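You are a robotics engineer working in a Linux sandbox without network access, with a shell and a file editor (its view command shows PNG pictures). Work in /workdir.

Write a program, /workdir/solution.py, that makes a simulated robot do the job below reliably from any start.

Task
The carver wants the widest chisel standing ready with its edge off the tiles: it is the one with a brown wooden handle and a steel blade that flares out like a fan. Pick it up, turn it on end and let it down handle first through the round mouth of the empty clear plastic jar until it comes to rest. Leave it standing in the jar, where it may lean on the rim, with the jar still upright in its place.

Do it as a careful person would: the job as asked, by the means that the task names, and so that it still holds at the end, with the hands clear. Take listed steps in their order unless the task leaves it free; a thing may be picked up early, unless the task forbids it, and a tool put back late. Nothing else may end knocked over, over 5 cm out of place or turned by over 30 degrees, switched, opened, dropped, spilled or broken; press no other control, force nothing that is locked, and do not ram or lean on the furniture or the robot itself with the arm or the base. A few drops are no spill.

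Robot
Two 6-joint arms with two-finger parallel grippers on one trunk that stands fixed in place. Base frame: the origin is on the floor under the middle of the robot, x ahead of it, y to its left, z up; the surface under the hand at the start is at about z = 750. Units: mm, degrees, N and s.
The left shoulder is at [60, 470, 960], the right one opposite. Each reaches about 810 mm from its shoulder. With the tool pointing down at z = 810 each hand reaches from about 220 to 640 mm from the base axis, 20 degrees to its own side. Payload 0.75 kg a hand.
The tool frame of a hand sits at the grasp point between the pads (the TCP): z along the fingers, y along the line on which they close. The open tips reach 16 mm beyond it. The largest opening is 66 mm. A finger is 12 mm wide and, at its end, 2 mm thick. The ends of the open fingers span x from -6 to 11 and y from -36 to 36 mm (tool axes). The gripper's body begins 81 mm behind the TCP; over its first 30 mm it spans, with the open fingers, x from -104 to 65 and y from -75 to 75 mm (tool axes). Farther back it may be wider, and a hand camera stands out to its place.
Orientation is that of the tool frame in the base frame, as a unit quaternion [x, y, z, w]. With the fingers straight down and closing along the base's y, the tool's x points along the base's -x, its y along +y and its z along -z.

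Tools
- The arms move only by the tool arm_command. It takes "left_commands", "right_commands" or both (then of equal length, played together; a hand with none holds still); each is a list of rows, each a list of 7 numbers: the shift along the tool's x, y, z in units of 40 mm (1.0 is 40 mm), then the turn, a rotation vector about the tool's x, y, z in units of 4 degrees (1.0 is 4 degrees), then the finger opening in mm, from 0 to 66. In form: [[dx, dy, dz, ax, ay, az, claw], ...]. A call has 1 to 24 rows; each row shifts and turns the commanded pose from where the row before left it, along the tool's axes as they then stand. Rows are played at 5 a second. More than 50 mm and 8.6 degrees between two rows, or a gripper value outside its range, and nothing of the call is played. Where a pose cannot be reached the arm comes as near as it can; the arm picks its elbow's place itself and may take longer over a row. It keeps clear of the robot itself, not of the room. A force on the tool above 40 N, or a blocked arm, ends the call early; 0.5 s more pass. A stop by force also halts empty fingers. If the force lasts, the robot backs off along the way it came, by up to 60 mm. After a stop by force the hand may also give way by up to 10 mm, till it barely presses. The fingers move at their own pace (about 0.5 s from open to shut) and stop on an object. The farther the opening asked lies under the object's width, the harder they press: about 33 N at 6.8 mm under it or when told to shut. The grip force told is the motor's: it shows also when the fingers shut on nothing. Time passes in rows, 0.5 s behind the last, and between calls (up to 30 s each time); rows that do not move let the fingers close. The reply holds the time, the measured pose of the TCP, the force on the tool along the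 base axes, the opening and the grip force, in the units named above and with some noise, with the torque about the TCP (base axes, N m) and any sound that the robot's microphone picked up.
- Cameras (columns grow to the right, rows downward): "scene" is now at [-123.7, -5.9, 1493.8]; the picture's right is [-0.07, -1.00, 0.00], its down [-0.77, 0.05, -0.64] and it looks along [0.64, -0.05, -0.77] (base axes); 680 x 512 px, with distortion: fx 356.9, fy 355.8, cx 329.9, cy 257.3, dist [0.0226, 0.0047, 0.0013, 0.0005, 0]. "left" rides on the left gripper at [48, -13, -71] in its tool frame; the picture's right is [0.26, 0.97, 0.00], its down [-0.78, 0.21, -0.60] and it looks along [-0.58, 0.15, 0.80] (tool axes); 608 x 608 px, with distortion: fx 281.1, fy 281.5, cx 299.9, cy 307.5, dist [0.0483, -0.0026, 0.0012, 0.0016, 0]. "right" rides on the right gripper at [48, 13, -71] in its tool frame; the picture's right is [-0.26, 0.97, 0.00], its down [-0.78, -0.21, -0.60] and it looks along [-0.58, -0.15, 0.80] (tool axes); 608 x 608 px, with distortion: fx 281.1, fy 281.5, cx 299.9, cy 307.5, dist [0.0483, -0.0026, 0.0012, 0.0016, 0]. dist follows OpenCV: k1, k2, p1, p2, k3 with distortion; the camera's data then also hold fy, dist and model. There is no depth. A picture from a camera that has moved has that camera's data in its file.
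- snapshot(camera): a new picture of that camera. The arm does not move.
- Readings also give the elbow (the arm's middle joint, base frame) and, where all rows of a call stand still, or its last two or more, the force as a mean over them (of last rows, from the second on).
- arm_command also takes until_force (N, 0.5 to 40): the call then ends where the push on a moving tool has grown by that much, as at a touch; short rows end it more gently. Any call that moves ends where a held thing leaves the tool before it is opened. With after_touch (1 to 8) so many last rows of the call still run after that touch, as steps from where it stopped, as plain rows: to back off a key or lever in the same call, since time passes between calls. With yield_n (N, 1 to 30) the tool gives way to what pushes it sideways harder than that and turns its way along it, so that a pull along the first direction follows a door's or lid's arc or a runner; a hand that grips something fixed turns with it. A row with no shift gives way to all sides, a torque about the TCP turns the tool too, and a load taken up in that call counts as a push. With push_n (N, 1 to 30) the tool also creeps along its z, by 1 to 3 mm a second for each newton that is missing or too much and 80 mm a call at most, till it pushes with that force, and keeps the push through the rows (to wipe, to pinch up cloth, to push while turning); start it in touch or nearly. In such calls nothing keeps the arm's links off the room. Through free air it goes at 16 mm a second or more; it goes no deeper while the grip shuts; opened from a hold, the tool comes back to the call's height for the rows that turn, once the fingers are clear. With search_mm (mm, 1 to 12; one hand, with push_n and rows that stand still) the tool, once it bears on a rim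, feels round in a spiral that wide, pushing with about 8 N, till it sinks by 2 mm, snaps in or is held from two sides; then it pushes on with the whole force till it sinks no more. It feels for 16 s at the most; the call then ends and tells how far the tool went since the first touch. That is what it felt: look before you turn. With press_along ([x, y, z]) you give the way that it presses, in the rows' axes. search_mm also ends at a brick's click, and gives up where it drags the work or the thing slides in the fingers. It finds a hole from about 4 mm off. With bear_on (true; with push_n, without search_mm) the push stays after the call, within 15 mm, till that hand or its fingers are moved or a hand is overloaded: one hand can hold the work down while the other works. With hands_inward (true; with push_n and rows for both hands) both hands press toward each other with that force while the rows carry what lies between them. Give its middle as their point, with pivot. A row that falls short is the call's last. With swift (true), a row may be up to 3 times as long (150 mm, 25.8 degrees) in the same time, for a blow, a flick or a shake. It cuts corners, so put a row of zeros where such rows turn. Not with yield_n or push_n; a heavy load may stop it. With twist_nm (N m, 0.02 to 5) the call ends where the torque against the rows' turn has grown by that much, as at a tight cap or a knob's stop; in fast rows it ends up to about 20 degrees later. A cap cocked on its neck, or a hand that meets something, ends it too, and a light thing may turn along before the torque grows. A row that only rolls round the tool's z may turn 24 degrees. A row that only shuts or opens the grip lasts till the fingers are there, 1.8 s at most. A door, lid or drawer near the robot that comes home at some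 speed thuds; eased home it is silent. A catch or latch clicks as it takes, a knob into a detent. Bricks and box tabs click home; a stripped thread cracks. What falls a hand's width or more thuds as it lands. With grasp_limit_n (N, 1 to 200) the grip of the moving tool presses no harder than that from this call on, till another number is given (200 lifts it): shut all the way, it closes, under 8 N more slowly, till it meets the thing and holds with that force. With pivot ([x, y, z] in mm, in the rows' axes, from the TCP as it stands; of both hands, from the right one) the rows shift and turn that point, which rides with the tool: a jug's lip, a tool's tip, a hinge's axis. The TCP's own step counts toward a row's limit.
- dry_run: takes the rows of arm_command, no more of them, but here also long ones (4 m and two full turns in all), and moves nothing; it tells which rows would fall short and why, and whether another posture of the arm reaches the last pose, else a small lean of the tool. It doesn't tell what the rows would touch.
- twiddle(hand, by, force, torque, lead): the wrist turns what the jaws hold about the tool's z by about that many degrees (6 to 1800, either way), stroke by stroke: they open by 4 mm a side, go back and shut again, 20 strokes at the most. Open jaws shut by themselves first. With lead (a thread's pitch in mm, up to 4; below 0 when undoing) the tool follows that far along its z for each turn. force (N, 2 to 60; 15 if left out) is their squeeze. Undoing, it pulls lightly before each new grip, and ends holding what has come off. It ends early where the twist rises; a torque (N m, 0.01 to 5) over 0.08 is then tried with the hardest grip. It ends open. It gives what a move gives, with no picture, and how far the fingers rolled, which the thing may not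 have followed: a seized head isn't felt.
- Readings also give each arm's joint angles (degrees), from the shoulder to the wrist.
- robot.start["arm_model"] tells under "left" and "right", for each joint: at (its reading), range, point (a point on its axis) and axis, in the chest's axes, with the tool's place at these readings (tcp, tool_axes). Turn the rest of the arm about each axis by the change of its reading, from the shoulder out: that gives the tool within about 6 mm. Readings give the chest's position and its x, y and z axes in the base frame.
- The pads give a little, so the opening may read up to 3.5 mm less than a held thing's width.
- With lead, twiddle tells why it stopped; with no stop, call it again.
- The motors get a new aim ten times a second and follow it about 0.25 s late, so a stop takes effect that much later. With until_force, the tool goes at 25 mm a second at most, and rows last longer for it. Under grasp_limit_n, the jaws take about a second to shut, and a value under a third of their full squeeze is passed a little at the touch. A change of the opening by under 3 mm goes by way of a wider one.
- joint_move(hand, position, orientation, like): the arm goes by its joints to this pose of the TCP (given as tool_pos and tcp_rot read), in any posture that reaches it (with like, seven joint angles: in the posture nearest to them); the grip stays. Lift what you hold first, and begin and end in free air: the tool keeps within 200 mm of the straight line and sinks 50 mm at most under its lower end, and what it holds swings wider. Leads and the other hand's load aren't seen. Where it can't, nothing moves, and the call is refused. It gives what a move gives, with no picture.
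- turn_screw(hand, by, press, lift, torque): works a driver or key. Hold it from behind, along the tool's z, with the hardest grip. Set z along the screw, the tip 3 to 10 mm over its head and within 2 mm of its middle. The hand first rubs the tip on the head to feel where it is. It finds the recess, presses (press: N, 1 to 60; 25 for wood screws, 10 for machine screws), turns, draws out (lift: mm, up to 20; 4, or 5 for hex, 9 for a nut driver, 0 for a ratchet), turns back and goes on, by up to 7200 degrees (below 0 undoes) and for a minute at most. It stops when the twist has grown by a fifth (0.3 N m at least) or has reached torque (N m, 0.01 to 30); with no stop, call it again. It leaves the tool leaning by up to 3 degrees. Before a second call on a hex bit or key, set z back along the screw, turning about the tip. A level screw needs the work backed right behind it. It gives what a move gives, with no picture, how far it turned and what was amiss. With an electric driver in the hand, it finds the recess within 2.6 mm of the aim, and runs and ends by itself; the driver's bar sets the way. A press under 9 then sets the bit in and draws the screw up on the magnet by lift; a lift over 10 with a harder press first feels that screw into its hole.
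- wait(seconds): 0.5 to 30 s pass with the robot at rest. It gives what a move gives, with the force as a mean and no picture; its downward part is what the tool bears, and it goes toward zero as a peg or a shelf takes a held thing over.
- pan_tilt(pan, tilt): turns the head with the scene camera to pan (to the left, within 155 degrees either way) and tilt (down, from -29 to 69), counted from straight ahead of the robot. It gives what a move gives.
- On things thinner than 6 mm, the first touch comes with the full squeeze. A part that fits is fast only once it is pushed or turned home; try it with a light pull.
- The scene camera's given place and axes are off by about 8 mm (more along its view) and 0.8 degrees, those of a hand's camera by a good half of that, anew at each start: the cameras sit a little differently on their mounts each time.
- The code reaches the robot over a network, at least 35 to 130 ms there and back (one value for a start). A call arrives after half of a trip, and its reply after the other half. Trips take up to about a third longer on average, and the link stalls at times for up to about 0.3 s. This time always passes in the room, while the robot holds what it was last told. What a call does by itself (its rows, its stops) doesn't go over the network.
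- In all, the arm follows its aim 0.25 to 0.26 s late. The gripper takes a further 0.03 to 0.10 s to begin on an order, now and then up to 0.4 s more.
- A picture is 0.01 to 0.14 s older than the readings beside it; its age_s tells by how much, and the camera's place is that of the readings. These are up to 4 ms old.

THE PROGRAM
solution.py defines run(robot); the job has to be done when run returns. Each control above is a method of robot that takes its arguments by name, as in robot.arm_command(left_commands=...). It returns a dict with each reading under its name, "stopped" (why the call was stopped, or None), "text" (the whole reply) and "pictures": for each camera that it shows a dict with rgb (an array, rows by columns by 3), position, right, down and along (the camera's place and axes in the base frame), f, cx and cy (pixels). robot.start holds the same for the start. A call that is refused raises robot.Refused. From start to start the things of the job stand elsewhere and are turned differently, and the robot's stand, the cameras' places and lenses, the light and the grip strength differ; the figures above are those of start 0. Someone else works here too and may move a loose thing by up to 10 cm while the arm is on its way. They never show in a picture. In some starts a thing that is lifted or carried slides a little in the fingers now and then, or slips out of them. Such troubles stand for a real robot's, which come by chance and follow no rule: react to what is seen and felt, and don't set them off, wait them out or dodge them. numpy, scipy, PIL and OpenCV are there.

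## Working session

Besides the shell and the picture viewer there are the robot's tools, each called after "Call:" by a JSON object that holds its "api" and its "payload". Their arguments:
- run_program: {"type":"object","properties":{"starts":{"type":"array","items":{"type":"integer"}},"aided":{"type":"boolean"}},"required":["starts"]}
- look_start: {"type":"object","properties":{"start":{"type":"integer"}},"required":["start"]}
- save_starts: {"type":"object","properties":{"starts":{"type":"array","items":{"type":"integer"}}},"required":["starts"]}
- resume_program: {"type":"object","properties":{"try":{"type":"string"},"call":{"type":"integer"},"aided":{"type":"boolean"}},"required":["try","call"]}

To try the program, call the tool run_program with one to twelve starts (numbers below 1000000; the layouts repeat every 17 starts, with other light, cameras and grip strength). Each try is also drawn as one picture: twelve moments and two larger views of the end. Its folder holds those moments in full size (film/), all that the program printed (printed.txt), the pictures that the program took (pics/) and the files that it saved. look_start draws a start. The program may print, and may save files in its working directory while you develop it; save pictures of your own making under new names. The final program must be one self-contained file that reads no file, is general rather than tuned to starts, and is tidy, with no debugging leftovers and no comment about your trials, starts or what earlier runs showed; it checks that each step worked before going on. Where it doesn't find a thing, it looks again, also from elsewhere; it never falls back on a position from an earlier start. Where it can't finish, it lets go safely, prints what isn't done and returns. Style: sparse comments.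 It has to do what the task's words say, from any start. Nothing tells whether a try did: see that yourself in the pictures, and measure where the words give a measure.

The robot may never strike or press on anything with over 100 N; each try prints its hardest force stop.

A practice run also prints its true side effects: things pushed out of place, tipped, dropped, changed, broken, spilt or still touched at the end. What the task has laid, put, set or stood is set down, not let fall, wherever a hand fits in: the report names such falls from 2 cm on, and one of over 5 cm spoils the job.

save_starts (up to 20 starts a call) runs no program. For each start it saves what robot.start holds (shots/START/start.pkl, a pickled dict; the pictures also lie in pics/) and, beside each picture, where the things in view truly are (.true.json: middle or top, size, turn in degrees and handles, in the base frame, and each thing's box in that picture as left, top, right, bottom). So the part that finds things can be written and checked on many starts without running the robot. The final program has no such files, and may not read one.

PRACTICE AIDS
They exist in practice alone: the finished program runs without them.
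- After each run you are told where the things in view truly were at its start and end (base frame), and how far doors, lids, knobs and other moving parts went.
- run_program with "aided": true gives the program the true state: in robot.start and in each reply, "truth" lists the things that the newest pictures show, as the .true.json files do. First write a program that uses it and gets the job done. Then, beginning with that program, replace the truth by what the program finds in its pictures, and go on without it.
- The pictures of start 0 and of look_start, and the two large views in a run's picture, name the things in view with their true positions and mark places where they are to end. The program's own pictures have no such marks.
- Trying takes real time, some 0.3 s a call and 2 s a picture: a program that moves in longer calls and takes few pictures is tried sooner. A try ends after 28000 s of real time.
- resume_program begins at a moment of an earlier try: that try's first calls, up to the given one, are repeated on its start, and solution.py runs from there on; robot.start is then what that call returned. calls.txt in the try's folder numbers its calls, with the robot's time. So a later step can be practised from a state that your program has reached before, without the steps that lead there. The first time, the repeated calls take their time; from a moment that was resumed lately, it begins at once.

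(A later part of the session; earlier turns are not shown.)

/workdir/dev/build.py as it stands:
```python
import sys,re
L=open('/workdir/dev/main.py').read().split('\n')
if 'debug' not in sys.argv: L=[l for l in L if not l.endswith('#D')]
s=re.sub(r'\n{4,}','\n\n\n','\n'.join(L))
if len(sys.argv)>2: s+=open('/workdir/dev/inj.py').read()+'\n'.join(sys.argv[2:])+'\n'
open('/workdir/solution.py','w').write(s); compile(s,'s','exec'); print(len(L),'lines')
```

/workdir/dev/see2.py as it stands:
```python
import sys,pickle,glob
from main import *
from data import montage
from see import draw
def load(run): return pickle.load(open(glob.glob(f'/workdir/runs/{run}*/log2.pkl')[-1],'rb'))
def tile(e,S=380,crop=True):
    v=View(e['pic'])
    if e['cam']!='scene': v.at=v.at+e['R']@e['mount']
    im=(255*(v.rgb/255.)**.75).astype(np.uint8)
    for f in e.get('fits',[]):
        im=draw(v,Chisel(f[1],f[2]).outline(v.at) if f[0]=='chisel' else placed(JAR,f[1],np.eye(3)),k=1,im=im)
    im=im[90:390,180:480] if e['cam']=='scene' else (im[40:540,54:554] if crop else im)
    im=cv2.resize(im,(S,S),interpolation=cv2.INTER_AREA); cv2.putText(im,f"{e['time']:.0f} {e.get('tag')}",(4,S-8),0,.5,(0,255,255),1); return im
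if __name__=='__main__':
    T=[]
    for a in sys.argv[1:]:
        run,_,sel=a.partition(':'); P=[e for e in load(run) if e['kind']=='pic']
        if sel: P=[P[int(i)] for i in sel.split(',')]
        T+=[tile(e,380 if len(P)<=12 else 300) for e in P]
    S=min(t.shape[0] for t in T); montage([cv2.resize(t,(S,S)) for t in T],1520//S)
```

```bash
cd /workdir/dev; sed -n 330,660p main.py
```

```text
    def score(x, k):
        uv = view.project(pieces - (x @ R.T)[:, None, None])
        out = unit(uv[:, :, 1] - uv[:, :, 0])[..., ::-1] * [k, -k]
        contrast = lookup(red[k], uv.mean(2) + out) - lookup(red[k], uv.mean(2) - out)
        return np.tanh(contrast / 1.5).mean(1) - norm(x) ** 2 / 13000

    return evolve(score, np.full(3, 5.), list(red), 8000, 2)[0]


# ---- Kinematics and planning ----

UPPER_ARM, FOREARM, HAND, ELBOW_OFFSET = 305.8, 300., 199.7, 11.2
JOINT_LOW, JOINT_HIGH = np.array([[-167, -96, 28, -168, 16, -170], [167, 62, 166, 168, 120, 170]])
HAND_POINTS = np.array(
    [(a * min(10.3 - .33 * z, 28), b * (27 - .2 * z), z) for z in (16, 0, -20, -50, -75) for a in (-1, 1) for b in (-1, 1)]
    + list(itertools.product((-27, 27), (-75, -38, 0, 38, 75), (-80, -110)))
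    + list(itertools.product((45, 66), (-25, 25), (-64, -82)))
    + [(x, y, z) for x, z in ((-104, -108), (-88, -83), (-60, -95), (-70, -130)) for y in (-35, 0, 35)]
    + list(itertools.product((-32, 32), (-32, 32), (-150, -200, -230))))
PLATFORM_X, PLATFORM_Z = 176., 833.
PITCHES = 28, 22, 16, 10, 0, -12, -24, 38
STYLES = list(itertools.product(PITCHES, (0, 8, -8, 15, -15, 26, -26), (0, 6, -6, 15, -15)))
DETOUR = 45
HOVER, NEAR = np.array([[25, 0, -140], [28, 0, -45]])


def raised(p, height):
    return np.r_[p[:2], max(p[2], height)]


def shoulder(side):
    return np.array([60., -470 * SIDES[side], 960])


def forward(side, q):
    sign = SIDES[side]
    base = about_z(sign * q[0])
    forearm = base @ about_y(q[1] + q[2])
    R = forearm @ about_z(sign * q[3]) @ about_y(q[4]) @ about_z(sign * q[5])
    elbow = shoulder(side) + UPPER_ARM * base @ about_y(q[1] + ELBOW_OFFSET)[:, 2]
    return elbow + FOREARM * forearm[:, 2] + HAND * R[:, 2], R


def inverse(side, p, R):
    """The joint angles for a pose of the tool, or None where it is out of easy reach."""
    sign, wrist = SIDES[side], p - HAND * R[:, 2] - shoulder(side)
    cos = (wrist @ wrist - UPPER_ARM ** 2 - FOREARM ** 2) / (2 * UPPER_ARM * FOREARM)
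    if abs(cos) > 1:
        return None
    sin, heading = np.sqrt(1 - cos ** 2), angle(wrist[1], wrist[0])
    lean = angle(norm(wrist[:2]), wrist[2]) - angle(FOREARM * sin, UPPER_ARM + FOREARM * cos)
    M = (about_z(heading) @ about_y(lean + angle(sin, cos))).T @ R
    q = np.array([sign * heading, lean - ELBOW_OFFSET, angle(sin, cos) + ELBOW_OFFSET, sign * angle(M[1, 2], M[0, 2]),
                  angle(norm(M[:2, 2]), M[2, 2]), sign * angle(M[2, 1], -M[2, 0])])
    return q if (JOINT_LOW < q).all() and (q < JOINT_HIGH).all() else None


def postures(side, poses):
    """Joint angles along nearby poses, or None where one is out of reach or the wrist would have to unwind."""
    qs = [inverse(side, *pose) for pose in poses]
    if any(q is None for q in qs) or np.ptp(qs, axis=0).max() > 100:
        return None
    return np.array(qs)


def strain(qs):
    """Grows as the arm nears a stretched or folded elbow, a straight wrist or a joint's end."""
    over = [50 - qs[:, 2], qs[:, 2] - 145, 35 - qs[:, 4], qs[:, 4] - 112, abs(qs[:, 3]) - 155, abs(qs[:, 5]) - 158]
    return np.maximum(np.max(over, 1), 0).sum() / 2


def corner_gap(beside, above):
    return np.where((beside > 0) & (above > 0), np.hypot(beside, above), np.maximum(beside, above)).min()


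def platform_gap(points):
    return corner_gap(points[:, 0] - PLATFORM_X, points[:, 2] - PLATFORM_Z)


def jar_gap(points, mouth):
    return corner_gap(norm(points[:, :2] - mouth[:2]) - 40, points[:, 2] - RIM)


def grasp_pose(chisel, style):
    """The tool over the ferrule with its fingertips on the tiles, leaning back toward the blade."""
    pitch, roll, skew = style
    across = unit(np.cross(chisel.along, UP))
    R = np.array([chisel.along, across, np.cross(chisel.along, across)]).T
    R = R @ about_z(skew) @ turn(X * roll) @ about_y(-pitch)
    return chisel.point(GRIP_AT) - UP * 7 - R @ TIP, R


def hover_place(p, R):
    return raised(p + R @ HOVER, 900)


def nominal_hold(pitch):
    chisel = lying(np.zeros(3), 0)
    return chisel.seen_from(*grasp_pose(chisel, (pitch, 0, 0)))


def pitch_of(held):
    return angle(-held.along[2], held.along[0])


def upright_turn(held, heading):
    """The tool's axes with the held chisel on end, or as near to that as keeps the hand off the bench."""
    return about_z(heading) @ about_y(90 + np.clip(pitch_of(held), 22, 65)) @ about_z(180)


def over_jar(held, R, mouth, height):
    """The tool's place with the butt so far above the mouth and the part below the rim centred."""
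    middle = held.point(max(-height / 2, 0))
    return np.r_[mouth[:2] - (R @ middle)[:2], mouth[2] + height - (R @ held.butt)[2]]


def look_place(side, held, R, mouth):
    """A place from which the hand camera sees the jar through the gap between the fingers."""
    return over_jar(held, R, mouth, 45) + unit(R[:, 2] * [1, 1, 0]) * 10 + R[:, 1] * 22 * SIDES[side]


def retreat(R):
    return UP * 30 - R[:, 2] * 70


def placings(side, held, mouth):
    """(cost, heading, posture for the look) for each heading from which that arm can stand the chisel in the jar."""
    found, mouth = [], np.r_[mouth[:2], RIM]
    for heading in range(-180, 180, 10):
        R = upright_turn(held, heading)
        down = over_jar(held, R, mouth, FLOOR - RIM)
        places = [look_place(side, held, R, mouth), over_jar(held, R, mouth, 40), down, down + retreat(R)]
        qs = postures(side, [(p, R) for p in places])
        gap = platform_gap(HAND_POINTS @ R.T + down)
        if qs is not None and gap > 20:
            found.append((strain(qs[:3]) + max(60 - gap, 0) / 4, heading, qs[0]))
    return found


def best_placing(options, q):
    return min(((cost + abs(look - q).sum() / 50, heading) for cost, heading, look in options), default=(np.inf, None))


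def awkwardness(style):
    pitch, roll, skew = style
    return norm([pitch - PITCHES[0], roll, skew]) + 10 * (abs(roll) > 15) + 10 * (abs(skew) > 6) + 10 * (pitch > PITCHES[0])


def grasps(side, chisel, mouth, styles):
    """(cost, style, posture) for each way in which that arm can take the lying chisel."""
    chisel = lying(np.r_[chisel.point(LENGTH / 2)[:2], AXIS_Z], angle(chisel.along[1], chisel.along[0]))
    for style in styles:
        p, R = grasp_pose(chisel, style)
        qs = postures(side, [(place, R) for place in (p, p + R @ NEAR, hover_place(p, R), p + UP * 135)])
        if qs is not None:
            points = np.vstack([HAND_POINTS, HAND_POINTS + NEAR]) @ R.T + p
            gap = min(platform_gap(points), jar_gap(points, mouth) - 5)
            if gap > 6:
                yield awkwardness(style) + .6 * (strain(qs[:1]) + strain(qs)) + max(22 - gap, 0), style, qs[3]


def plan(chisel, mouth, failed=()):
    """(side, style, whether that arm can go on to the jar) for the easiest way to take the chisel."""
    found = []
    for side in SIDES:
        options = {pitch: placings(side, nominal_hold(pitch), mouth) for pitch in PITCHES if pitch > 8}
        for cost, style, q in grasps(side, chisel, mouth, STYLES):
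            onward = best_placing(options.get(style[0], []), q)[0]
            cost += sum(max(12 - norm(np.subtract(style, s)) / 2, 0) for other, s in failed if other == side)
            found.append((cost + min(onward, DETOUR), side, style, onward < DETOUR))
    if not found:
        raise Setback('the chisel lies out of reach')
    dbg('plan', round(min(found)[0]), *min(found)[1:])  #D
    return min(found)[1:]


def resting_pose(side, held, mouth, view, origin):
    """Where that arm can lay the chisel on bare tiles, if possible so that it can go from there into the jar."""
    able = [other for other in SIDES if best_placing(placings(other, nominal_hold(PITCHES[0]), mouth), 0)[0] < DETOUR]
    strip = np.array(list(itertools.product(range(-20, 200, 10), range(-40, 41, 10), [0])))
    best = np.inf, None
    for x, y, yaw in itertools.product(range(300, 460, 40), range(-280, 300, 40), range(0, 360, 20)):
        chisel = lying(np.array([x, y, AXIS_Z]), yaw)
        ground = strip @ chisel.axes.T + chisel.butt
        style = pitch_of(held), 0, 0
        mine = [g[0] for g in grasps(side, chisel, mouth, [style])] if jar_gap(ground, mouth) > 20 else []
        if mine:
            onward = min((g[0] for other in able for g in grasps(other, chisel, mouth, STYLES[:1])), default=DETOUR)
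            cost = mine[0] + onward + 100 * clutter(view, ground) + norm(chisel.point(GRIP_AT) - origin) / 40
            if cost < best[0]:
                best = cost, (chisel, style)
    if best[1] is None:
        raise Setback('there is no place to lay the chisel down')
    dbg('rest', round(best[0]), best[1][0].point(88.5), best[1][0].along, able)  #D
    return best[1]


# ---- Motion ----

class Arm:
    def __init__(self, robot, side):
        self.robot, self.side, self.claw, self.holding = robot, side, OPEN, False
        self.read(robot.start)
        view = View(robot.start['pictures'][side])
        self.eye, self.eye_axes = self.R.T @ (view.at - self.p), self.R.T @ view.axes
        self.finger_pictures, self.mount, self.tallest = [view.rgb], np.zeros(3), RIM

    def read(self, reply):
        self.p = np.array(reply[self.side + '_tool_pos'], float)
        self.R = Rotation.from_quat(reply[self.side + '_tcp_rot']).as_matrix()
        self.q = np.delete(reply[self.side + '_joint angles'], 2)
        self.width, self.support = reply[self.side + '_grip_width'], reply[self.side + '_force'][2]
        self.time = reply['time']  #D

    def play(self, rows):
        for i in range(0, len(rows), 24):
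            commands = [[*map(float, row), float(self.claw)] for row in rows[i:i + 24]]
            try:
                reply = self.robot.arm_command(**{self.side + '_commands': commands})
            except self.robot.Refused as refusal:
                raise Setback(f'a move was refused: {refusal}') from refusal
            self.read(reply)
            LOG.append(dict(kind='move', r={k: v for k, v in reply.items() if k != 'pictures'}, rows=commands, side=self.side))  #D
            if self.holding and (self.width < 1.5 or 'left the tool' in str(reply['stopped'])):
                self.holding = False
                raise Setback('the chisel slipped out of the fingers')
            if reply['stopped']:
                raise Setback('the arm stopped: ' + reply['stopped'])

    def follow(self, poses, step=30., swing=6., rest=0):
        """Rows are relative, so starting from the measured pose also takes out the arm's sag."""
        rows, p, R = [], self.p, self.R
        for goal, axes in poses:
            shift, twist = goal - p, rotvec(R.T @ axes)
            n = int(max(norm(shift) / step, norm(twist) / swing)) + 1
            for _ in range(n):
                rows.append([*(R.T @ shift / n / 40), *(twist / n / 4)])
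                R = R @ turn(twist / n)
            p = goal
        self.play(rows + [[0] * 6] * rest)

    def go(self, p, R, step=20., within=3.):
        for n in range(6):
            self.follow([(p, R)], step, rest=2)
            if norm(self.p - p) < within:
                break
        if n > 2: dbg('   go', n + 1, self.p - p)  #D

    def shift(self, by, step=20.):
        self.follow([(self.p + by, self.R)], step)

    def rise(self, by):
        """The joints stick on turning back, so the first step is a long one."""
        goal = self.p[2] + by
        for _ in range(4):
            self.shift(UP * (goal - self.p[2] + 18), 40)
            if self.p[2] > goal - 4:
                return
        raise Setback('the hand could not be raised')

    def grip(self, opening):
        self.claw = opening
        self.play(np.zeros((3, 6)))

    def travel(self, p, R, load=None):
        """Goes by the joints, with the ends raised and the shoulder lifted on the way as far as the things below need."""
        points = np.vstack([HAND_POINTS] + ([load.butt, load.point(LENGTH)] if load else []))
        ways = itertools.product(range(900, 1150, 25), range(0, 31, 5))
        for height, lift in sorted(ways, key=lambda way: way[0] + 8 * way[1]):
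            a = self.q if height <= self.p[2] + 8 else inverse(self.side, raised(self.p, height), self.R)
            b = inverse(self.side, raised(p, height), R)
            if a is None or b is None:
                continue
            qs = np.linspace(a, b, int(abs(b - a).max() / 5) + 2 + lift // 2)
            qs[:, 1] -= lift * np.sin(np.linspace(0, np.pi, len(qs)))
            path = [forward(self.side, q) for q in qs]
            if min((points @ axes[2] + place[2]).min() for place, axes in path) > self.tallest + 22:
                dbg('way', height, lift, len(qs)) if height > 900 or lift else 0  #D
                self.follow(path, 45, 8, rest=2)
                return self.go(p, R, within=8)
        raise Setback('no clear way for the arm was found')

    def park(self):
        place = np.array([300, -520 * SIDES[self.side], 1050.])
        if norm(self.p - place) > 30:
            self.travel(place, about_y(180))

    def touch_down(self, goal, slack):
        """Lowers the hand toward the goal until it stalls against more than its own friction, then eases off."""
        stalls = 0
        for _ in range(40):
            before = self.p[2]
            aside = np.clip((goal - self.p)[:2] / 2, -2.5, 2.5) * (stalls == 0)
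            self.shift(np.r_[aside, -2.5 if self.support > 1 else -7])
            height = self.p[2] - goal[2]
            stalls = stalls + 1 if before - self.p[2] < .8 and self.support > 3 else 0
            dbg(f'{height:.1f}/{self.support:.0f}', end=' ')  #D
            if stalls >= 6 or self.support > (28, 16, 9 if height < slack / 2 else 13)[min(stalls, 2)]:
                self.shift(UP * min(2.5 * stalls + 1, 10))
                dbg('touch', round(height, 1), self.support, (self.p - goal)[:2])  #D
                return
            if height < -slack:
                break
        raise Setback('nothing was felt under the hand')

    def look(self):
        picture = self.robot.snapshot(camera=self.side)
        LOG.append(dict(kind='pic', cam=self.side, pic=picture['pictures'][self.side], truth=picture.get('truth'), time=self.time, w=self.width))  #D
        view = View(picture['pictures'][self.side])
        self.R = view.axes @ self.eye_axes.T
        self.p = view.at - self.R @ self.eye
        if self.width > OPEN - 1 and len(self.finger_pictures) < 4:
            self.finger_pictures.append(view.rgb)
            self.mount = fit_mount(view, self.p, self.R, self.finger_pictures)
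        view.at += self.R @ self.mount
        for sign in (1, -1):
            shade = view.project((FINGER_SHADE + Y * self.width / 2) * [1, sign, 1] @ self.R.T + self.p)
            cv2.fillPoly(view.seen, [shade.round().astype(np.int32)], 0)
        view.seen = cv2.erode(view.seen, np.ones((7, 7)))
        LOG[-1].update(p=self.p, R=self.R, mount=self.mount, fits=[])  #D
        return view


def note(tag, arm=None, **fits):  #D
    e = [e for e in LOG if e['kind'] == 'pic'][-1]; e['tag'] = tag; text = f'[{e["time"]:.0f}] {tag}'  #D
    for k, v in fits.items():  #D
        if isinstance(v, Chisel):  #D
            e['fits'].append(('chisel', v.butt, v.axes)); t = v.seen_from(arm.p, arm.R) if arm else v  #D
            text += f' {k} s={v.score:.2f} grip={t.point(GRIP_AT) - TIP * bool(arm)} ' + (f'pitch={angle(-t.along[2], t.along[0]):.0f} skew={angle(t.along[1], 1):.1f}' if arm else f'yaw={angle(v.along[1], v.along[0]):.0f}')  #D
        else:  #D
            if k == 'mouth': e['fits'].append(('jar', v))  #D
```

```bash
cd /workdir/dev; sed -n 660,960p main.py
```

```text
            if k == 'mouth': e['fits'].append(('jar', v))  #D
            text += f' {k}={round(float(v), 2) if np.isscalar(v) else v}'  #D
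    dbg(text)  #D


# ---- The job ----

class Job:
    def __init__(self, robot):
        self.robot, self.arms = robot, {side: Arm(robot, side) for side in SIDES}
        self.arm, self.failed, self.may_stand = self.arms['left'], [], False
        self.overview = self.chisel = self.mouth = self.held = None

    def scene(self):
        picture = self.robot.snapshot(camera='scene')
        LOG.append(dict(kind='pic', cam='scene', pic=picture['pictures']['scene'], truth=picture.get('truth'), time=max(a.time for a in self.arms.values()), fits=[]))  #D
        return View(picture['pictures']['scene'])

    def views(self):
        """Pictures of the bench: from the head, then from either hand."""
        for arm in self.arms.values():
            arm.park()
        self.robot.pan_tilt(pan=0, tilt=55)
        yield self.scene()
        for side, y in (('left', 300), ('left', 80), ('right', -200)):
            for x, pitch in ((330, 198), (380, 172)):
                self.arms[side].travel(np.array([x, y, 1030.]), about_y(pitch))
                yield self.arms[side].look()
            if y < 100:
                self.arms[side].park()

    def survey(self):
        chisel, jar = (None, 0), (None, 0)
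        for n, view in enumerate(self.views()):
            if n == 0:
                self.overview = view
            if chisel[1] < 1.15:
                chisel = max(chisel, find_chisel(view), key=lambda f: f[1])
            if jar[1] < .55:
                jar = max(jar, find_jar(view), key=lambda f: f[1])
            note('survey', chisel=chisel[0], like=chisel[1], mouth=jar[0], js=jar[1])  #D
            if chisel[1] >= 1.15 and jar[1] >= .55:
                break
        if jar[1] < .45:
            raise Setback('the jar was not found')
        self.chisel, self.mouth = chisel[0], jar[0]
        return chisel[1]

    def take_arm(self, side):
        self.arm = self.arms[side]
        next(other for other in self.arms.values() if other is not self.arm).park()
        return self.arm

    def hover(self):
        """Brings a hand over the chisel, planning anew if it or the jar now turns up elsewhere."""
        for _ in range(4):
            side, style, direct = plan(self.chisel, self.mouth, self.failed)
            arm = self.take_arm(side)
            p, R = grasp_pose(self.chisel, style)
            arm.travel(hover_place(p, R), R)
            found, like = find_chisel(arm.look(), self.chisel)
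            note('hover', arm, chisel=found, like=like, mount=arm.mount)  #D
            if like < 1.15:
                raise Setback('the chisel is no longer where it was seen')
            moved = norm(found.point(GRIP_AT) - self.chisel.point(GRIP_AT)) > 45 or found.along @ self.chisel.along < .98
            self.chisel = found
            mouth, score = find_jar(self.scene())
            note('recheck', mouth=mouth, js=score)  #D
            if score > .58 and norm(mouth - self.mouth) > 25:
                self.mouth, moved = mouth, True
            if not moved:
                return style, direct
        raise Setback('the things keep turning up elsewhere')

    def track(self, spread=(3, 3, 1.2, 3, 1.5, 1)):
        """Finds the lying chisel anew; returns the way from the fingertips to the place where they grip it."""
        least = max(.6 * self.chisel.score, .35)
        self.chisel = self.chisel.fitted(self.arm.look(), spread, prior=.005)
        note('track', self.arm, chisel=self.chisel, at=self.chisel.point(GRIP_AT))  #D
        if self.chisel.score < least:
            raise Setback('the chisel is no longer where it was seen')
        return self.chisel.point(GRIP_AT) - self.arm.p - self.arm.R @ TIP

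    def pick(self, style):
        arm = self.arm
        for way in ((HOVER + NEAR) / 2, NEAR):
            p, R = grasp_pose(self.chisel, style)
            arm.go(p + R @ way, R)
            self.track([5, 5, 10, 8, 3, 2])
        arm.claw = 44
        for _ in range(4):
            arm.go(self.chisel.point(GRIP_AT) - R @ TIP + UP * 4, R, 12, 2)
            off = self.track()
            if norm(off[:2]) < 3 and off[2] > -9:
                break
        if norm(off[:2]) > 6:
            raise Setback('the hand could not be lined up with the chisel')
        arm.grip(25)
        for _ in range(3):
            arm.touch_down(arm.p + off - UP * 6, 14)
            off = self.track()
            if abs(off @ self.chisel.along) < 3.5 and off[2] > 0:
                break
            arm.shift(np.r_[off[:2], 0])
            off = self.chisel.point(GRIP_AT) - arm.p - arm.R @ TIP
        pitch = pitch_of(self.chisel.seen_from(arm.p, arm.R))
        arm.grip(0)
        if not 14 < arm.width < 21:
            raise Setback('the fingers did not close on the handle')
        arm.holding, self.held = True, nominal_hold(pitch)
        arm.shift(UP * 50, 10)
        self.check_hold(arm.look())
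        arm.shift(UP * (900 - arm.p[2]))

    def check_hold(self, view):
        """Follows the chisel in the fingers; a slide is believed only if it explains the picture clearly better."""
        arm = self.arm
        before = self.held.moved(arm.p, arm.R)
        near = before.fitted(view, [1, 1, .5, 4, 1.5, .7], tries=3, pale=.4, prior=.005)
        slid = [Chisel(before.point(s), before.axes) for s in ((0, -16, 16) if near.score < .3 else (0,))]
        far = max((c.fitted(view, [3, 1.2, 2, 15, 12, 1.5], (8, 4, 2, .8), tries=8, pale=.4, prior=.005) for c in slid),
                  key=lambda c: c.score)
        self.held = (far if far.score > near.score + .06 else near).seen_from(arm.p, arm.R)
        note('hold', arm, held=self.held.moved(arm.p, arm.R), near=near.score, far=far.score, w=arm.width)  #D

    def lay_down(self):
        arm = self.arm
        if self.held.moved(arm.p, arm.R).butt[2] < RIM + 20:
            arm.rise(RIM + 30 - self.held.moved(arm.p, arm.R).butt[2])
        chisel, style = resting_pose(arm.side, self.held, self.mouth, self.overview, arm.p)
        R = grasp_pose(chisel, style)[1]
        p = chisel.point(GRIP_AT) - R @ self.held.point(GRIP_AT)
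        arm.travel(p + UP * 130, R, self.held)
        arm.go(p + UP * 22, R)
        arm.touch_down(p, 26)
        self.let_go()

    def let_go(self):
        """Opens a little, gets off whatever the fingers may rest on, and backs away."""
        arm = self.arm
        arm.holding = False
        arm.grip(max(arm.claw, 30))
        if arm.p[2] < 945:
            arm.rise(12)
            arm.grip(max(arm.claw, 50))
            arm.shift(retreat(arm.R) - UP * 12, 10)
            arm.claw = OPEN
            arm.shift(UP * 50)
        arm.grip(OPEN)

    def reach_jar(self):
        """Turns the chisel on end and finds the jar's mouth from above; returns the heading of the hand."""
        arm = self.arm
        for _ in range(4):
            cost, heading = best_placing(placings(arm.side, self.held, self.mouth), arm.q)
            dbg('placing', round(min(cost, 999)), heading)  #D
            if heading is None or pitch_of(self.held) < 0:
                raise Setback('the hand cannot bring the chisel into the jar as it holds it')
            R = upright_turn(self.held, heading)
            arm.travel(look_place(arm.side, self.held, R, self.mouth), R, self.held)
            view = arm.look()
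            self.check_hold(view)
            mouth, score = fit_jar(view, np.r_[self.mouth[:2], RIM], [18, 18, 7], tries=7)
            note('look', mouth=mouth, js=score, was=self.mouth)  #D
            if score > .33:
                self.mouth = mouth
                return heading
            self.mouth = self.find_jar_again()
        raise Setback('the jar was not found under the hand')

    def find_jar_again(self):
        arm = self.arm
        mouth, score = find_jar(self.scene())
        note('again', mouth=mouth, js=score)  #D
        if score < .55:
            arm.travel(np.array([330, -400 * SIDES[arm.side], 960.]), about_y(170), self.held)
            mouth, score = find_jar(self.scene())
            note('again', mouth=mouth, js=score)  #D
        if score < .5:
            raise Setback('the jar was not found')
        return mouth

    def line_up(self, heading):
        """Centres the butt just over the mouth; False if the jar is no longer seen there."""
        arm = self.arm
        for height in (40, 18, 18, 18):
            R = upright_turn(self.held, heading)
            arm.go(over_jar(self.held, R, self.mouth, height), R)
            view = arm.look()
            self.check_hold(view)
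            mouth, score = fit_jar(view, self.mouth, [5, 5, 3])
            off = norm((over_jar(self.held, arm.R, mouth, 0) - arm.p)[:2])
            note('line', mouth=mouth, js=score, off=off)  #D
            if score < .23:
                return False
            self.mouth = mouth
            if height < 20 and off < 6:
                break
        return off < 10

    def stand_in_jar(self):
        arm = self.arm
        if not any(self.line_up(self.reach_jar()) for _ in range(3)):
            raise Setback('the chisel could not be lined up with the jar')
        R = arm.R
        arm.follow([(over_jar(self.held, R, self.mouth, -20), R)], 10, rest=1)
        if arm.support > 16:
            raise Setback('the handle met the rim')
        self.check_hold(arm.look())
        for height in (-50, -70):
            arm.follow([(over_jar(self.held, R, self.mouth, height), R)], 10)
        arm.touch_down(over_jar(self.held, R, self.mouth, FLOOR - RIM), 22)
        self.check_hold(arm.look())  #D
        self.let_go()

    def sees_it_standing(self):
        """Looks into the jar from where the hand is, and then from a little higher and aside."""
        arm = self.arm
        for way in (0 * UP, UP * 35 + arm.R[:, 1] * 25 * SIDES[arm.side]):
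            arm.shift(way)
            view = arm.look()
            mouth, score = fit_jar(view, np.r_[self.mouth[:2], RIM], [14, 14, 7], tries=5)
            chisel = fit_standing(view, mouth)
            note('stands', mouth=mouth, js=score, chisel=chisel, tilt=np.degrees(np.arccos(chisel.along[2])))  #D
            if score > .5 and chisel.score > .33:
                return True
        return False

    def visit_jar(self):
        held = nominal_hold(PITCHES[0])
        options = [(*best_placing(placings(side, held, self.mouth), arm.q), side) for side, arm in self.arms.items()]
        _, heading, side = min(options, key=lambda o: o[0])
        if heading is None:
            raise Setback('the jar is out of reach')
        self.take_arm(side)
        R = upright_turn(held, heading)
        self.arm.travel(over_jar(held, R, self.mouth, FLOOR - RIM) + retreat(R) + UP * 55, R)

    def attempt(self):
        """True once the chisel is seen standing in the jar."""
        if not self.arm.holding:
            like = self.survey()
            if like >= 1.15:
                self.mind_chisel(False)
            elif self.may_stand:
                self.visit_jar()
                if self.sees_it_standing():
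                    return True
            if like < .9:
                raise Setback('the chisel was not found')
            style, direct = self.hover()
            self.mind_chisel(False)
            self.failed.append((self.arm.side, style))
            self.pick(style)
            self.failed.pop()
            if not direct:
                self.lay_down()
                return False
        try:
            self.stand_in_jar()
        finally:
            self.mind_chisel(not self.arm.holding)
        return self.sees_it_standing()

    def mind_chisel(self, may_stand):
        """While the chisel may be standing in the jar, the arms travel higher."""
        self.may_stand = may_stand
        for arm in self.arms.values():
            arm.tallest = FLOOR + LENGTH if may_stand else RIM

    def recover(self):
        for _ in range(3):
            try:
                return self.lay_down() if self.arm.holding else self.let_go()
            except Setback as setback:
                print('Setback:', setback)
                dbg('SETBACK in recover', setback)  #D


def run(robot):
    try: return run_(robot)  #D
    finally: __import__('pickle').dump(LOG, open('log2.pkl', 'wb'))  #D
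def run_(robot):  #D
    job = Job(robot)
    for _ in range(8):
        try:
            if job.attempt():
                print('The chisel stands in the jar.')
                with contextlib.suppress(Setback):
                    job.arm.park()
                job.scene(); note('end')  #D
                return
        except Setback as setback:
            print('Setback:', setback)
            dbg('SETBACK', setback)  #D
            job.recover()
    print('Not done: the chisel is not standing in the jar.')
```

```bash
cd /workdir/dev; cp main.py main_v4.py; python build.py debug; grep -c truth /workdir/solution.py; tail -5 /workdir/solution.py; cat summ.py
```

```text
957 lines
2
        except Setback as setback:
            print('Setback:', setback)
            dbg('SETBACK', setback)  #D
            job.recover()
    print('Not done: the chisel is not standing in the jar.')
import sys,re,glob
from see2 import *
for pat in sys.argv[1:]:
  for f in sorted(glob.glob(f'/workdir/runs/{pat}*/log2.pkl')):
    run=f.split('/')[-2]; L=load(run); t=''.join(e['text'] for e in L if e['kind']=='text')
    g=lambda p:[float(x) for x in re.findall(p,t)]
    mn=lambda p:min(g(p),default=-1)
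    H=re.findall(r'hold held s=(\S+) grip=\[([^\]]*)\] pitch=(\S+)',t); HG=np.array([[float(x) for x in h[1].split()]+[float(h[2])] for h in H]).reshape(-1,4)
    print(run,'L%d'%(int(run.split('start')[1])%17),re.findall(r'plan \d+ (\w)\w+ (\(.*\)) (\w)',t)[-1:], 'trk %.2f hold %.2f look %.2f line %.2f'%(mn(r'track chisel s=(\S+)'),mn(r'hold held s=(\S+)'),mn(r'look .* js=(\S+)'),mn(r'line .* js=(\S+)')),
      'st',g(r'stands .* js=(\S+)'),g(r'stands .* s=(\S+)'),g(r'tilt=(\S+)'),'touch',g(r'touch (\S+)'),'hold',HG[:1].ravel(),'d',np.ptp(HG,axis=0) if len(HG) else '', 'Fmax',max(round(norm(np.array(e['r'][e['side']+'_force']))) for e in L if e['kind']=='move'),'SB',t.count('SETBACK'))
```

Call:
{"api": "run_program", "payload": {"starts": [311,312,313,314,315,316,317,318,319,320,321,322]}}

```text
start 311: the program ran to its end; ended at 184 s after 79 calls; force stops 0; side effects: none; picture: runs/016_start311/film.png
truly, at the start (base frame, mm): extra wide flat chisel middle [379.0, 10.0, 759.0], turned 12.0 degrees; plastic jar top [377.0, -100.0, 753.0], turned -90.0 degrees; plastic jar middle [377.0, -100.0, 797.0], turned -90.0 degrees; glue bottle middle [317.0, -350.0, 799.0], turned -90.0 degrees; marking scriber middle [606.0, 213.0, 759.0], turned 98.0 degrees; handpiece rest middle [660.0, -350.0, 765.0], turned -90.0 degrees
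truly, at the end (base frame, mm): extra wide flat chisel middle [377.0, -101.0, 843.0], turned -68.0 degrees; plastic jar top [377.0, -100.0, 753.0], turned -90.0 degrees; glue bottle middle [317.0, -350.0, 799.0], turned -90.0 degrees
truly, parts that move: collet ring turns from 0 (shut) to 60 (open) degrees: -0 at the start, -0 to -0 on the way, -0 at the end
The chisel stands in the jar.

start 312: the program ran to its end; ended at 158 s after 65 calls; force stops 0; side effects: none; picture: runs/016_start312/film.png
truly, at the start (base frame, mm): extra wide flat chisel middle [377.0, 176.0, 759.0], turned 92.0 degrees; plastic jar top [380.0, -149.0, 753.0], turned -90.0 degrees; plastic jar middle [380.0, -149.0, 797.0], turned -90.0 degrees; marking scriber middle [506.0, 213.0, 759.0], turned 98.0 degrees; glue bottle middle [320.0, -399.0, 799.0], turned -90.0 degrees; handpiece cord middle [609.0, -129.0, 753.0]; rotary handpiece middle [676.0, 231.0, 763.0], turned 126.0 degrees; handpiece rest middle [560.0, -350.0, 765.0], turned -90.0 degrees; collet ring middle [676.0, 231.0, 763.0], turned to -0.0 degrees (shut 0.0, open 60.0)
truly, at the end (base frame, mm): extra wide flat chisel middle [387.0, -146.0, 843.0], turned -170.0 degrees; plastic jar top [380.0, -149.0, 753.0], turned -90.0 degrees; glue bottle middle [320.0, -399.0, 799.0], turned -90.0 degrees; large whetstone middle [580.0, -580.0, 764.0], turned -10.0 degrees; whetstone soaking trough middle [560.0, -675.0, 777.0], turned 0.0 degrees; handpiece rest middle [560.0, -350.0, 765.0], turned -90.0 degrees
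truly, parts that move: collet ring turns from 0 (shut) to 60 (open) degrees: -0 at the start, -0 to -0 on the way, -0 at the end; power switch turns from -14 (shut) to 14 (open) degrees: -14 at the start, -14 to -14 on the way, -14 at the end; direction switch slides from 0 (shut) to 16 (open) mm: 0 at the start, 0 to 0 on the way, 0 at the end
The chisel stands in the jar.

start 313: the program ran to its end; ended at 163 s after 72 calls; force stops 0; side effects: none; picture: runs/016_start313/film.png
truly, at the start (base frame, mm): extra wide flat chisel middle [402.0, 121.0, 759.0], turned -168.0 degrees; plastic jar top [416.0, -100.0, 753.0], turned -90.0 degrees; plastic jar middle [416.0, -100.0, 797.0], turned -90.0 degrees; glue bottle middle [356.0, -350.0, 799.0], turned -90.0 degrees; marking scriber middle [606.0, 213.0, 759.0], turned 98.0 degrees
truly, at the end (base frame, mm): extra wide flat chisel middle [414.0, -102.0, 843.0], turned -65.0 degrees; plastic jar top [416.0, -100.0, 753.0], turned -90.0 degrees; glue bottle middle [356.0, -350.0, 799.0], turned -90.0 degrees
truly, parts that move: collet ring turns from 0 (shut) to 60 (open) degrees: -0 at the start, -0 to -0 on the way, -0 at the end
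The chisel stands in the jar.

start 314: the program ran to its end; ended at 155 s after 66 calls; force stops 0; side effects: none; picture: runs/016_start314/film.png
truly, at the start (base frame, mm): extra wide flat chisel middle [303.0, 300.0, 759.0], turned 144.0 degrees; plastic jar middle [380.0, 117.0, 797.0], turned -90.0 degrees; glue bottle middle [320.0, -133.0, 799.0], turned -90.0 degrees; marking scriber middle [506.0, 263.0, 759.0], turned 98.0 degrees; handpiece cord middle [609.0, -79.0, 753.0]; rough prop block middle [689.0, 486.0, 772.0], turned -149.0 degrees; rough prop block middle [659.0, 649.0, 772.0], turned -143.0 degrees; rotary handpiece middle [676.0, 281.0, 763.0], turned 126.0 degrees; collet ring middle [676.0, 281.0, 763.0], turned to -0.0 degrees (shut 0.0, open 60.0); pale stick offcut middle [686.0, -58.0, 756.0], turned -68.0 degrees
truly, at the end (base frame, mm): extra wide flat chisel middle [376.0, 116.0, 843.0], turned 147.0 degrees; plastic jar top [380.0, 117.0, 753.0], turned -90.0 degrees; whetstone soaking trough middle [560.0, -625.0, 777.0], turned 0.0 degrees; large whetstone middle [580.0, -530.0, 764.0], turned -10.0 degrees
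truly, parts that move: collet ring turns from 0 (shut) to 60 (open) degrees: -0 at the start, -0 to -0 on the way, -0 at the end
The chisel stands in the jar.

start 315: the program ran to its end; ended at 169 s after 71 calls; force stops 0; side effects: none; picture: runs/016_start315/film.png
truly, at the start (base frame, mm): extra wide flat chisel middle [371.0, 88.0, 759.0], turned 63.0 degrees; plastic jar top [336.0, -100.0, 753.0], turned -90.0 degrees; plastic jar middle [336.0, -100.0, 797.0], turned -90.0 degrees; marking scriber middle [506.0, 213.0, 759.0], turned 98.0 degrees; glue bottle middle [276.0, -350.0, 799.0], turned -90.0 degrees; handpiece cord middle [609.0, -129.0, 753.0]; handpiece rest middle [560.0, -350.0, 765.0], turned -90.0 degrees; pale stick offcut middle [686.0, -108.0, 756.0], turned -68.0 degrees; rotary handpiece middle [676.0, 231.0, 763.0], turned 126.0 degrees; collet ring middle [676.0, 231.0, 763.0], turned to -0.0 degrees (shut 0.0, open 60.0); power switch middle [737.0, -316.0, 842.0], turned to -14.0 degrees (shut -14.0, open 14.0); direction switch middle [736.0, -368.0, 845.0], slid to 0.0 (shut 0.0, open 16.0)
truly, at the end (base frame, mm): extra wide flat chisel middle [336.0, -104.0, 843.0], turned -77.0 degrees; plastic jar top [336.0, -100.0, 753.0], turned -90.0 degrees; glue bottle middle [276.0, -350.0, 799.0], turned -90.0 degrees; large whetstone middle [580.0, -580.0, 764.0], turned -10.0 degrees; whetstone soaking trough middle [560.0, -675.0, 777.0], turned 0.0 degrees; handpiece rest middle [560.0, -350.0, 765.0], turned -90.0 degrees
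truly, parts that move: collet ring turns from 0 (shut) to 60 (open) degrees: -0 at the start, -0 to -0 on the way, -0 at the end; power switch turns from -14 (shut) to 14 (open) degrees: -14 at the start, -14 to -14 on the way, -14 at the end; direction switch slides from 0 (shut) to 16 (open) mm: 0 at the start, 0 to 0 on the way, 0 at the end
The chisel stands in the jar.

start 316: the program ran to its end; ended at 254 s after 120 calls; force stops 0; side effects: none; picture: runs/016_start316/film.png
truly, at the start (base frame, mm): extra wide flat chisel middle [263.0, 64.0, 759.0], turned 100.0 degrees; plastic jar top [430.0, -176.0, 753.0], turned -90.0 degrees; plastic jar middle [430.0, -176.0, 797.0], turned -90.0 degrees; glue bottle middle [370.0, -426.0, 799.0], turned -90.0 degrees; marking scriber middle [556.0, 213.0, 759.0], turned 98.0 degrees; handpiece rest middle [610.0, -350.0, 765.0], turned -90.0 degrees; handpiece cord middle [659.0, -129.0, 753.0]
truly, at the end (base frame, mm): extra wide flat chisel middle [429.0, -175.0, 843.0], turned -113.0 degrees; plastic jar top [430.0, -176.0, 753.0], turned -90.0 degrees; glue bottle middle [370.0, -426.0, 799.0], turned -90.0 degrees; large whetstone middle [630.0, -580.0, 764.0], turned -10.0 degrees
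truly, parts that move: collet ring turns from 0 (shut) to 60 (open) degrees: -0 at the start, -0 to -0 on the way, -0 at the end; power switch turns from -14 (shut) to 14 (open) degrees: -14 at the start, -14 to -14 on the way, -14 at the end; speed dial turns from 0 (shut) to 270 (open) degrees: 0 at the start, 0 to 0 on the way, 0 at the end
The chisel stands in the jar.

start 317: the program ran to its end; ended at 178 s after 80 calls; force stops 0; side effects: none; picture: runs/016_start317/film.png
truly, at the start (base frame, mm): extra wide flat chisel middle [249.0, 86.0, 759.0], turned -82.0 degrees; plastic jar top [380.0, -37.0, 753.0], turned -90.0 degrees; plastic jar middle [380.0, -37.0, 797.0], turned -90.0 degrees; marking scriber middle [506.0, 213.0, 759.0], turned 98.0 degrees; glue bottle middle [320.0, -287.0, 799.0], turned -90.0 degrees; rotary handpiece middle [676.0, 231.0, 763.0], turned 126.0 degrees; collet ring middle [676.0, 231.0, 763.0], turned to -0.0 degrees (shut 0.0, open 60.0); handpiece cord middle [609.0, -129.0, 753.0]
truly, at the end (base frame, mm): extra wide flat chisel middle [374.0, -58.0, 839.0], turned -111.0 degrees; glue bottle middle [320.0, -287.0, 799.0], turned -90.0 degrees; large whetstone middle [580.0, -580.0, 764.0], turned -10.0 degrees; whetstone soaking trough middle [560.0, -675.0, 777.0], turned 0.0 degrees; handpiece rest middle [560.0, -350.0, 765.0], turned -90.0 degrees
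truly, parts that move: collet ring turns from 0 (shut) to 60 (open) degrees: -0 at the start, -0 to -0 on the way, -0 at the end; power switch turns from -14 (shut) to 14 (open) degrees: -14 at the start, -14 to -14 on the way, -14 at the end
The chisel stands in the jar.

start 318: the program ran to its end; ended at 158 s after 69 calls; force stops 0; side effects: none; picture: runs/016_start318/film.png
truly, at the start (base frame, mm): extra wide flat chisel middle [317.0, 145.0, 759.0], turned 129.0 degrees; plastic jar top [380.0, -116.0, 753.0], turned -90.0 degrees; plastic jar middle [380.0, -116.0, 797.0], turned -90.0 degrees; glue bottle middle [320.0, -366.0, 799.0], turned -90.0 degrees; marking scriber middle [506.0, 163.0, 759.0], turned 98.0 degrees; handpiece cord middle [609.0, -179.0, 753.0]; handpiece rest middle [560.0, -400.0, 765.0], turned -90.0 degrees; pale stick offcut middle [686.0, -158.0, 756.0], turned -68.0 degrees; rotary handpiece middle [676.0, 181.0, 763.0], turned 126.0 degrees; collet ring middle [676.0, 181.0, 763.0], turned to -0.0 degrees (shut 0.0, open 60.0); power switch middle [737.0, -366.0, 842.0], turned to -14.0 degrees (shut -14.0, open 14.0); rough prop block middle [689.0, 386.0, 772.0], turned -149.0 degrees
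truly, at the end (base frame, mm): extra wide flat chisel middle [374.0, -139.0, 841.0], turned -87.0 degrees; plastic jar top [380.0, -116.0, 753.0], turned -90.0 degrees; glue bottle middle [320.0, -366.0, 799.0], turned -90.0 degrees; handpiece rest middle [560.0, -400.0, 765.0], turned -90.0 degrees; large whetstone middle [580.0, -630.0, 764.0], turned -10.0 degrees; whetstone soaking trough middle [560.0, -725.0, 777.0], turned 0.0 degrees
truly, parts that move: collet ring turns from 0 (shut) to 60 (open) degrees: -0 at the start, -0 to -0 on the way, -0 at the end; power switch turns from -14 (shut) to 14 (open) degrees: -14 at the start, -14 to -14 on the way, -14 at the end
The chisel stands in the jar.

start 319: the program ran to its end; ended at 162 s after 70 calls; force stops 0; side effects: none; picture: runs/016_start319/film.png
truly, at the start (base frame, mm): extra wide flat chisel middle [450.0, -6.0, 759.0], turned -87.0 degrees; plastic jar top [430.0, -216.0, 753.0], turned -90.0 degrees; plastic jar middle [430.0, -216.0, 797.0], turned -90.0 degrees; glue bottle middle [370.0, -466.0, 799.0], turned -90.0 degrees; handpiece rest middle [610.0, -350.0, 765.0], turned -90.0 degrees; marking scriber middle [556.0, 213.0, 759.0], turned 98.0 degrees; handpiece cord middle [659.0, -129.0, 753.0]; power switch middle [787.0, -316.0, 842.0], turned to -14.0 degrees (shut -14.0, open 14.0); direction switch middle [786.0, -368.0, 845.0], slid to 0.0 (shut 0.0, open 16.0); pale stick offcut middle [736.0, -108.0, 756.0], turned -68.0 degrees; large whetstone middle [630.0, -580.0, 764.0], turned -10.0 degrees; rotary handpiece middle [726.0, 231.0, 763.0], turned 126.0 degrees
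truly, at the end (base frame, mm): extra wide flat chisel middle [429.0, -210.0, 843.0], turned 149.0 degrees; plastic jar top [430.0, -216.0, 753.0], turned -90.0 degrees; glue bottle middle [370.0, -466.0, 799.0], turned -90.0 degrees; plastic jar middle [430.0, -216.0, 797.0], turned -90.0 degrees; large whetstone middle [630.0, -580.0, 764.0], turned -10.0 degrees; whetstone soaking trough middle [610.0, -675.0, 777.0], turned 0.0 degrees
truly, parts that move: power switch turns from -14 (shut) to 14 (open) degrees: -14 at the start, -14 to -14 on the way, -14 at the end; direction switch slides from 0 (shut) to 16 (open) mm: 0 at the start, 0 to 0 on the way, 0 at the end; collet ring turns from 0 (shut) to 60 (open) degrees: -0 at the start, -0 to -0 on the way, -0 at the end
The chisel stands in the jar.

start 320: the program ran to its end; ended at 165 s after 66 calls; force stops 0; side effects: none; picture: runs/016_start320/film.png
truly, at the start (base frame, mm): extra wide flat chisel middle [238.0, 287.0, 759.0], turned -110.0 degrees; plastic jar top [380.0, 149.0, 753.0], turned -90.0 degrees; plastic jar middle [380.0, 149.0, 797.0], turned -90.0 degrees; glue bottle middle [320.0, -101.0, 799.0], turned -90.0 degrees; marking scriber middle [506.0, 263.0, 759.0], turned 98.0 degrees; handpiece cord middle [609.0, -79.0, 753.0]; rough prop block middle [689.0, 486.0, 772.0], turned -149.0 degrees
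truly, at the end (base frame, mm): extra wide flat chisel middle [381.0, 154.0, 843.0], turned -75.0 degrees; plastic jar top [380.0, 149.0, 753.0], turned -90.0 degrees; whetstone soaking trough middle [560.0, -625.0, 777.0], turned 0.0 degrees; large whetstone middle [580.0, -530.0, 764.0], turned -10.0 degrees
truly, parts that move: collet ring turns from 0 (shut) to 60 (open) degrees: -0 at the start, -0 to -0 on the way, -0 at the end
The chisel stands in the jar.

start 321: the program ran to its end; ended at 163 s after 69 calls; force stops 0; side effects: none; picture: runs/016_start321/film.png
truly, at the start (base frame, mm): extra wide flat chisel middle [348.0, -61.0, 759.0], turned 171.0 degrees; plastic jar top [430.0, -337.0, 753.0], turned -90.0 degrees; glue bottle middle [370.0, -587.0, 799.0], turned -90.0 degrees; plastic jar middle [430.0, -337.0, 797.0], turned -90.0 degrees; marking scriber middle [556.0, 163.0, 759.0], turned 98.0 degrees; handpiece rest middle [610.0, -400.0, 765.0], turned -90.0 degrees; large whetstone middle [630.0, -630.0, 764.0], turned -10.0 degrees; handpiece cord middle [659.0, -179.0, 753.0]; whetstone soaking trough middle [610.0, -725.0, 777.0], turned 0.0 degrees
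truly, at the end (base frame, mm): extra wide flat chisel middle [428.0, -339.0, 843.0], turned -106.0 degrees; plastic jar top [431.0, -337.0, 753.0], turned -90.0 degrees; glue bottle middle [370.0, -587.0, 799.0], turned -90.0 degrees; plastic jar middle [431.0, -337.0, 797.0], turned -90.0 degrees; handpiece rest middle [610.0, -400.0, 765.0], turned -90.0 degrees
truly, parts that move: power switch turns from -14 (shut) to 14 (open) degrees: -14 at the start, -14 to -14 on the way, -14 at the end; direction switch slides from 0 (shut) to 16 (open) mm: 0 at the start, 0 to 0 on the way, 0 at the end; speed dial turns from 0 (shut) to 270 (open) degrees: 0 at the start, 0 to 0 on the way, 0 at the end
The chisel stands in the jar.

start 322: the program ran to its end; ended at 162 s after 67 calls; force stops 0; side effects: none; picture: runs/016_start322/film.png
truly, at the start (base frame, mm): extra wide flat chisel middle [419.0, 27.0, 759.0], turned 163.0 degrees; plastic jar top [480.0, -69.0, 753.0], turned -90.0 degrees; glue bottle middle [420.0, -319.0, 799.0], turned -90.0 degrees; plastic jar middle [480.0, -69.0, 797.0], turned -90.0 degrees; marking scriber middle [606.0, 163.0, 759.0], turned 98.0 degrees; handpiece cord middle [709.0, -179.0, 753.0]; handpiece rest middle [660.0, -400.0, 765.0], turned -90.0 degrees; rotary handpiece middle [776.0, 181.0, 763.0], turned 126.0 degrees
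truly, at the end (base frame, mm): extra wide flat chisel middle [478.0, -67.0, 843.0], turned -70.0 degrees; plastic jar top [480.0, -69.0, 753.0], turned -90.0 degrees; glue bottle middle [420.0, -319.0, 799.0], turned -90.0 degrees
truly, parts that move: collet ring turns from 0 (shut) to 60 (open) degrees: -0 at the start, -0 to -0 on the way, -0 at the end
The chisel stands in the jar.
```

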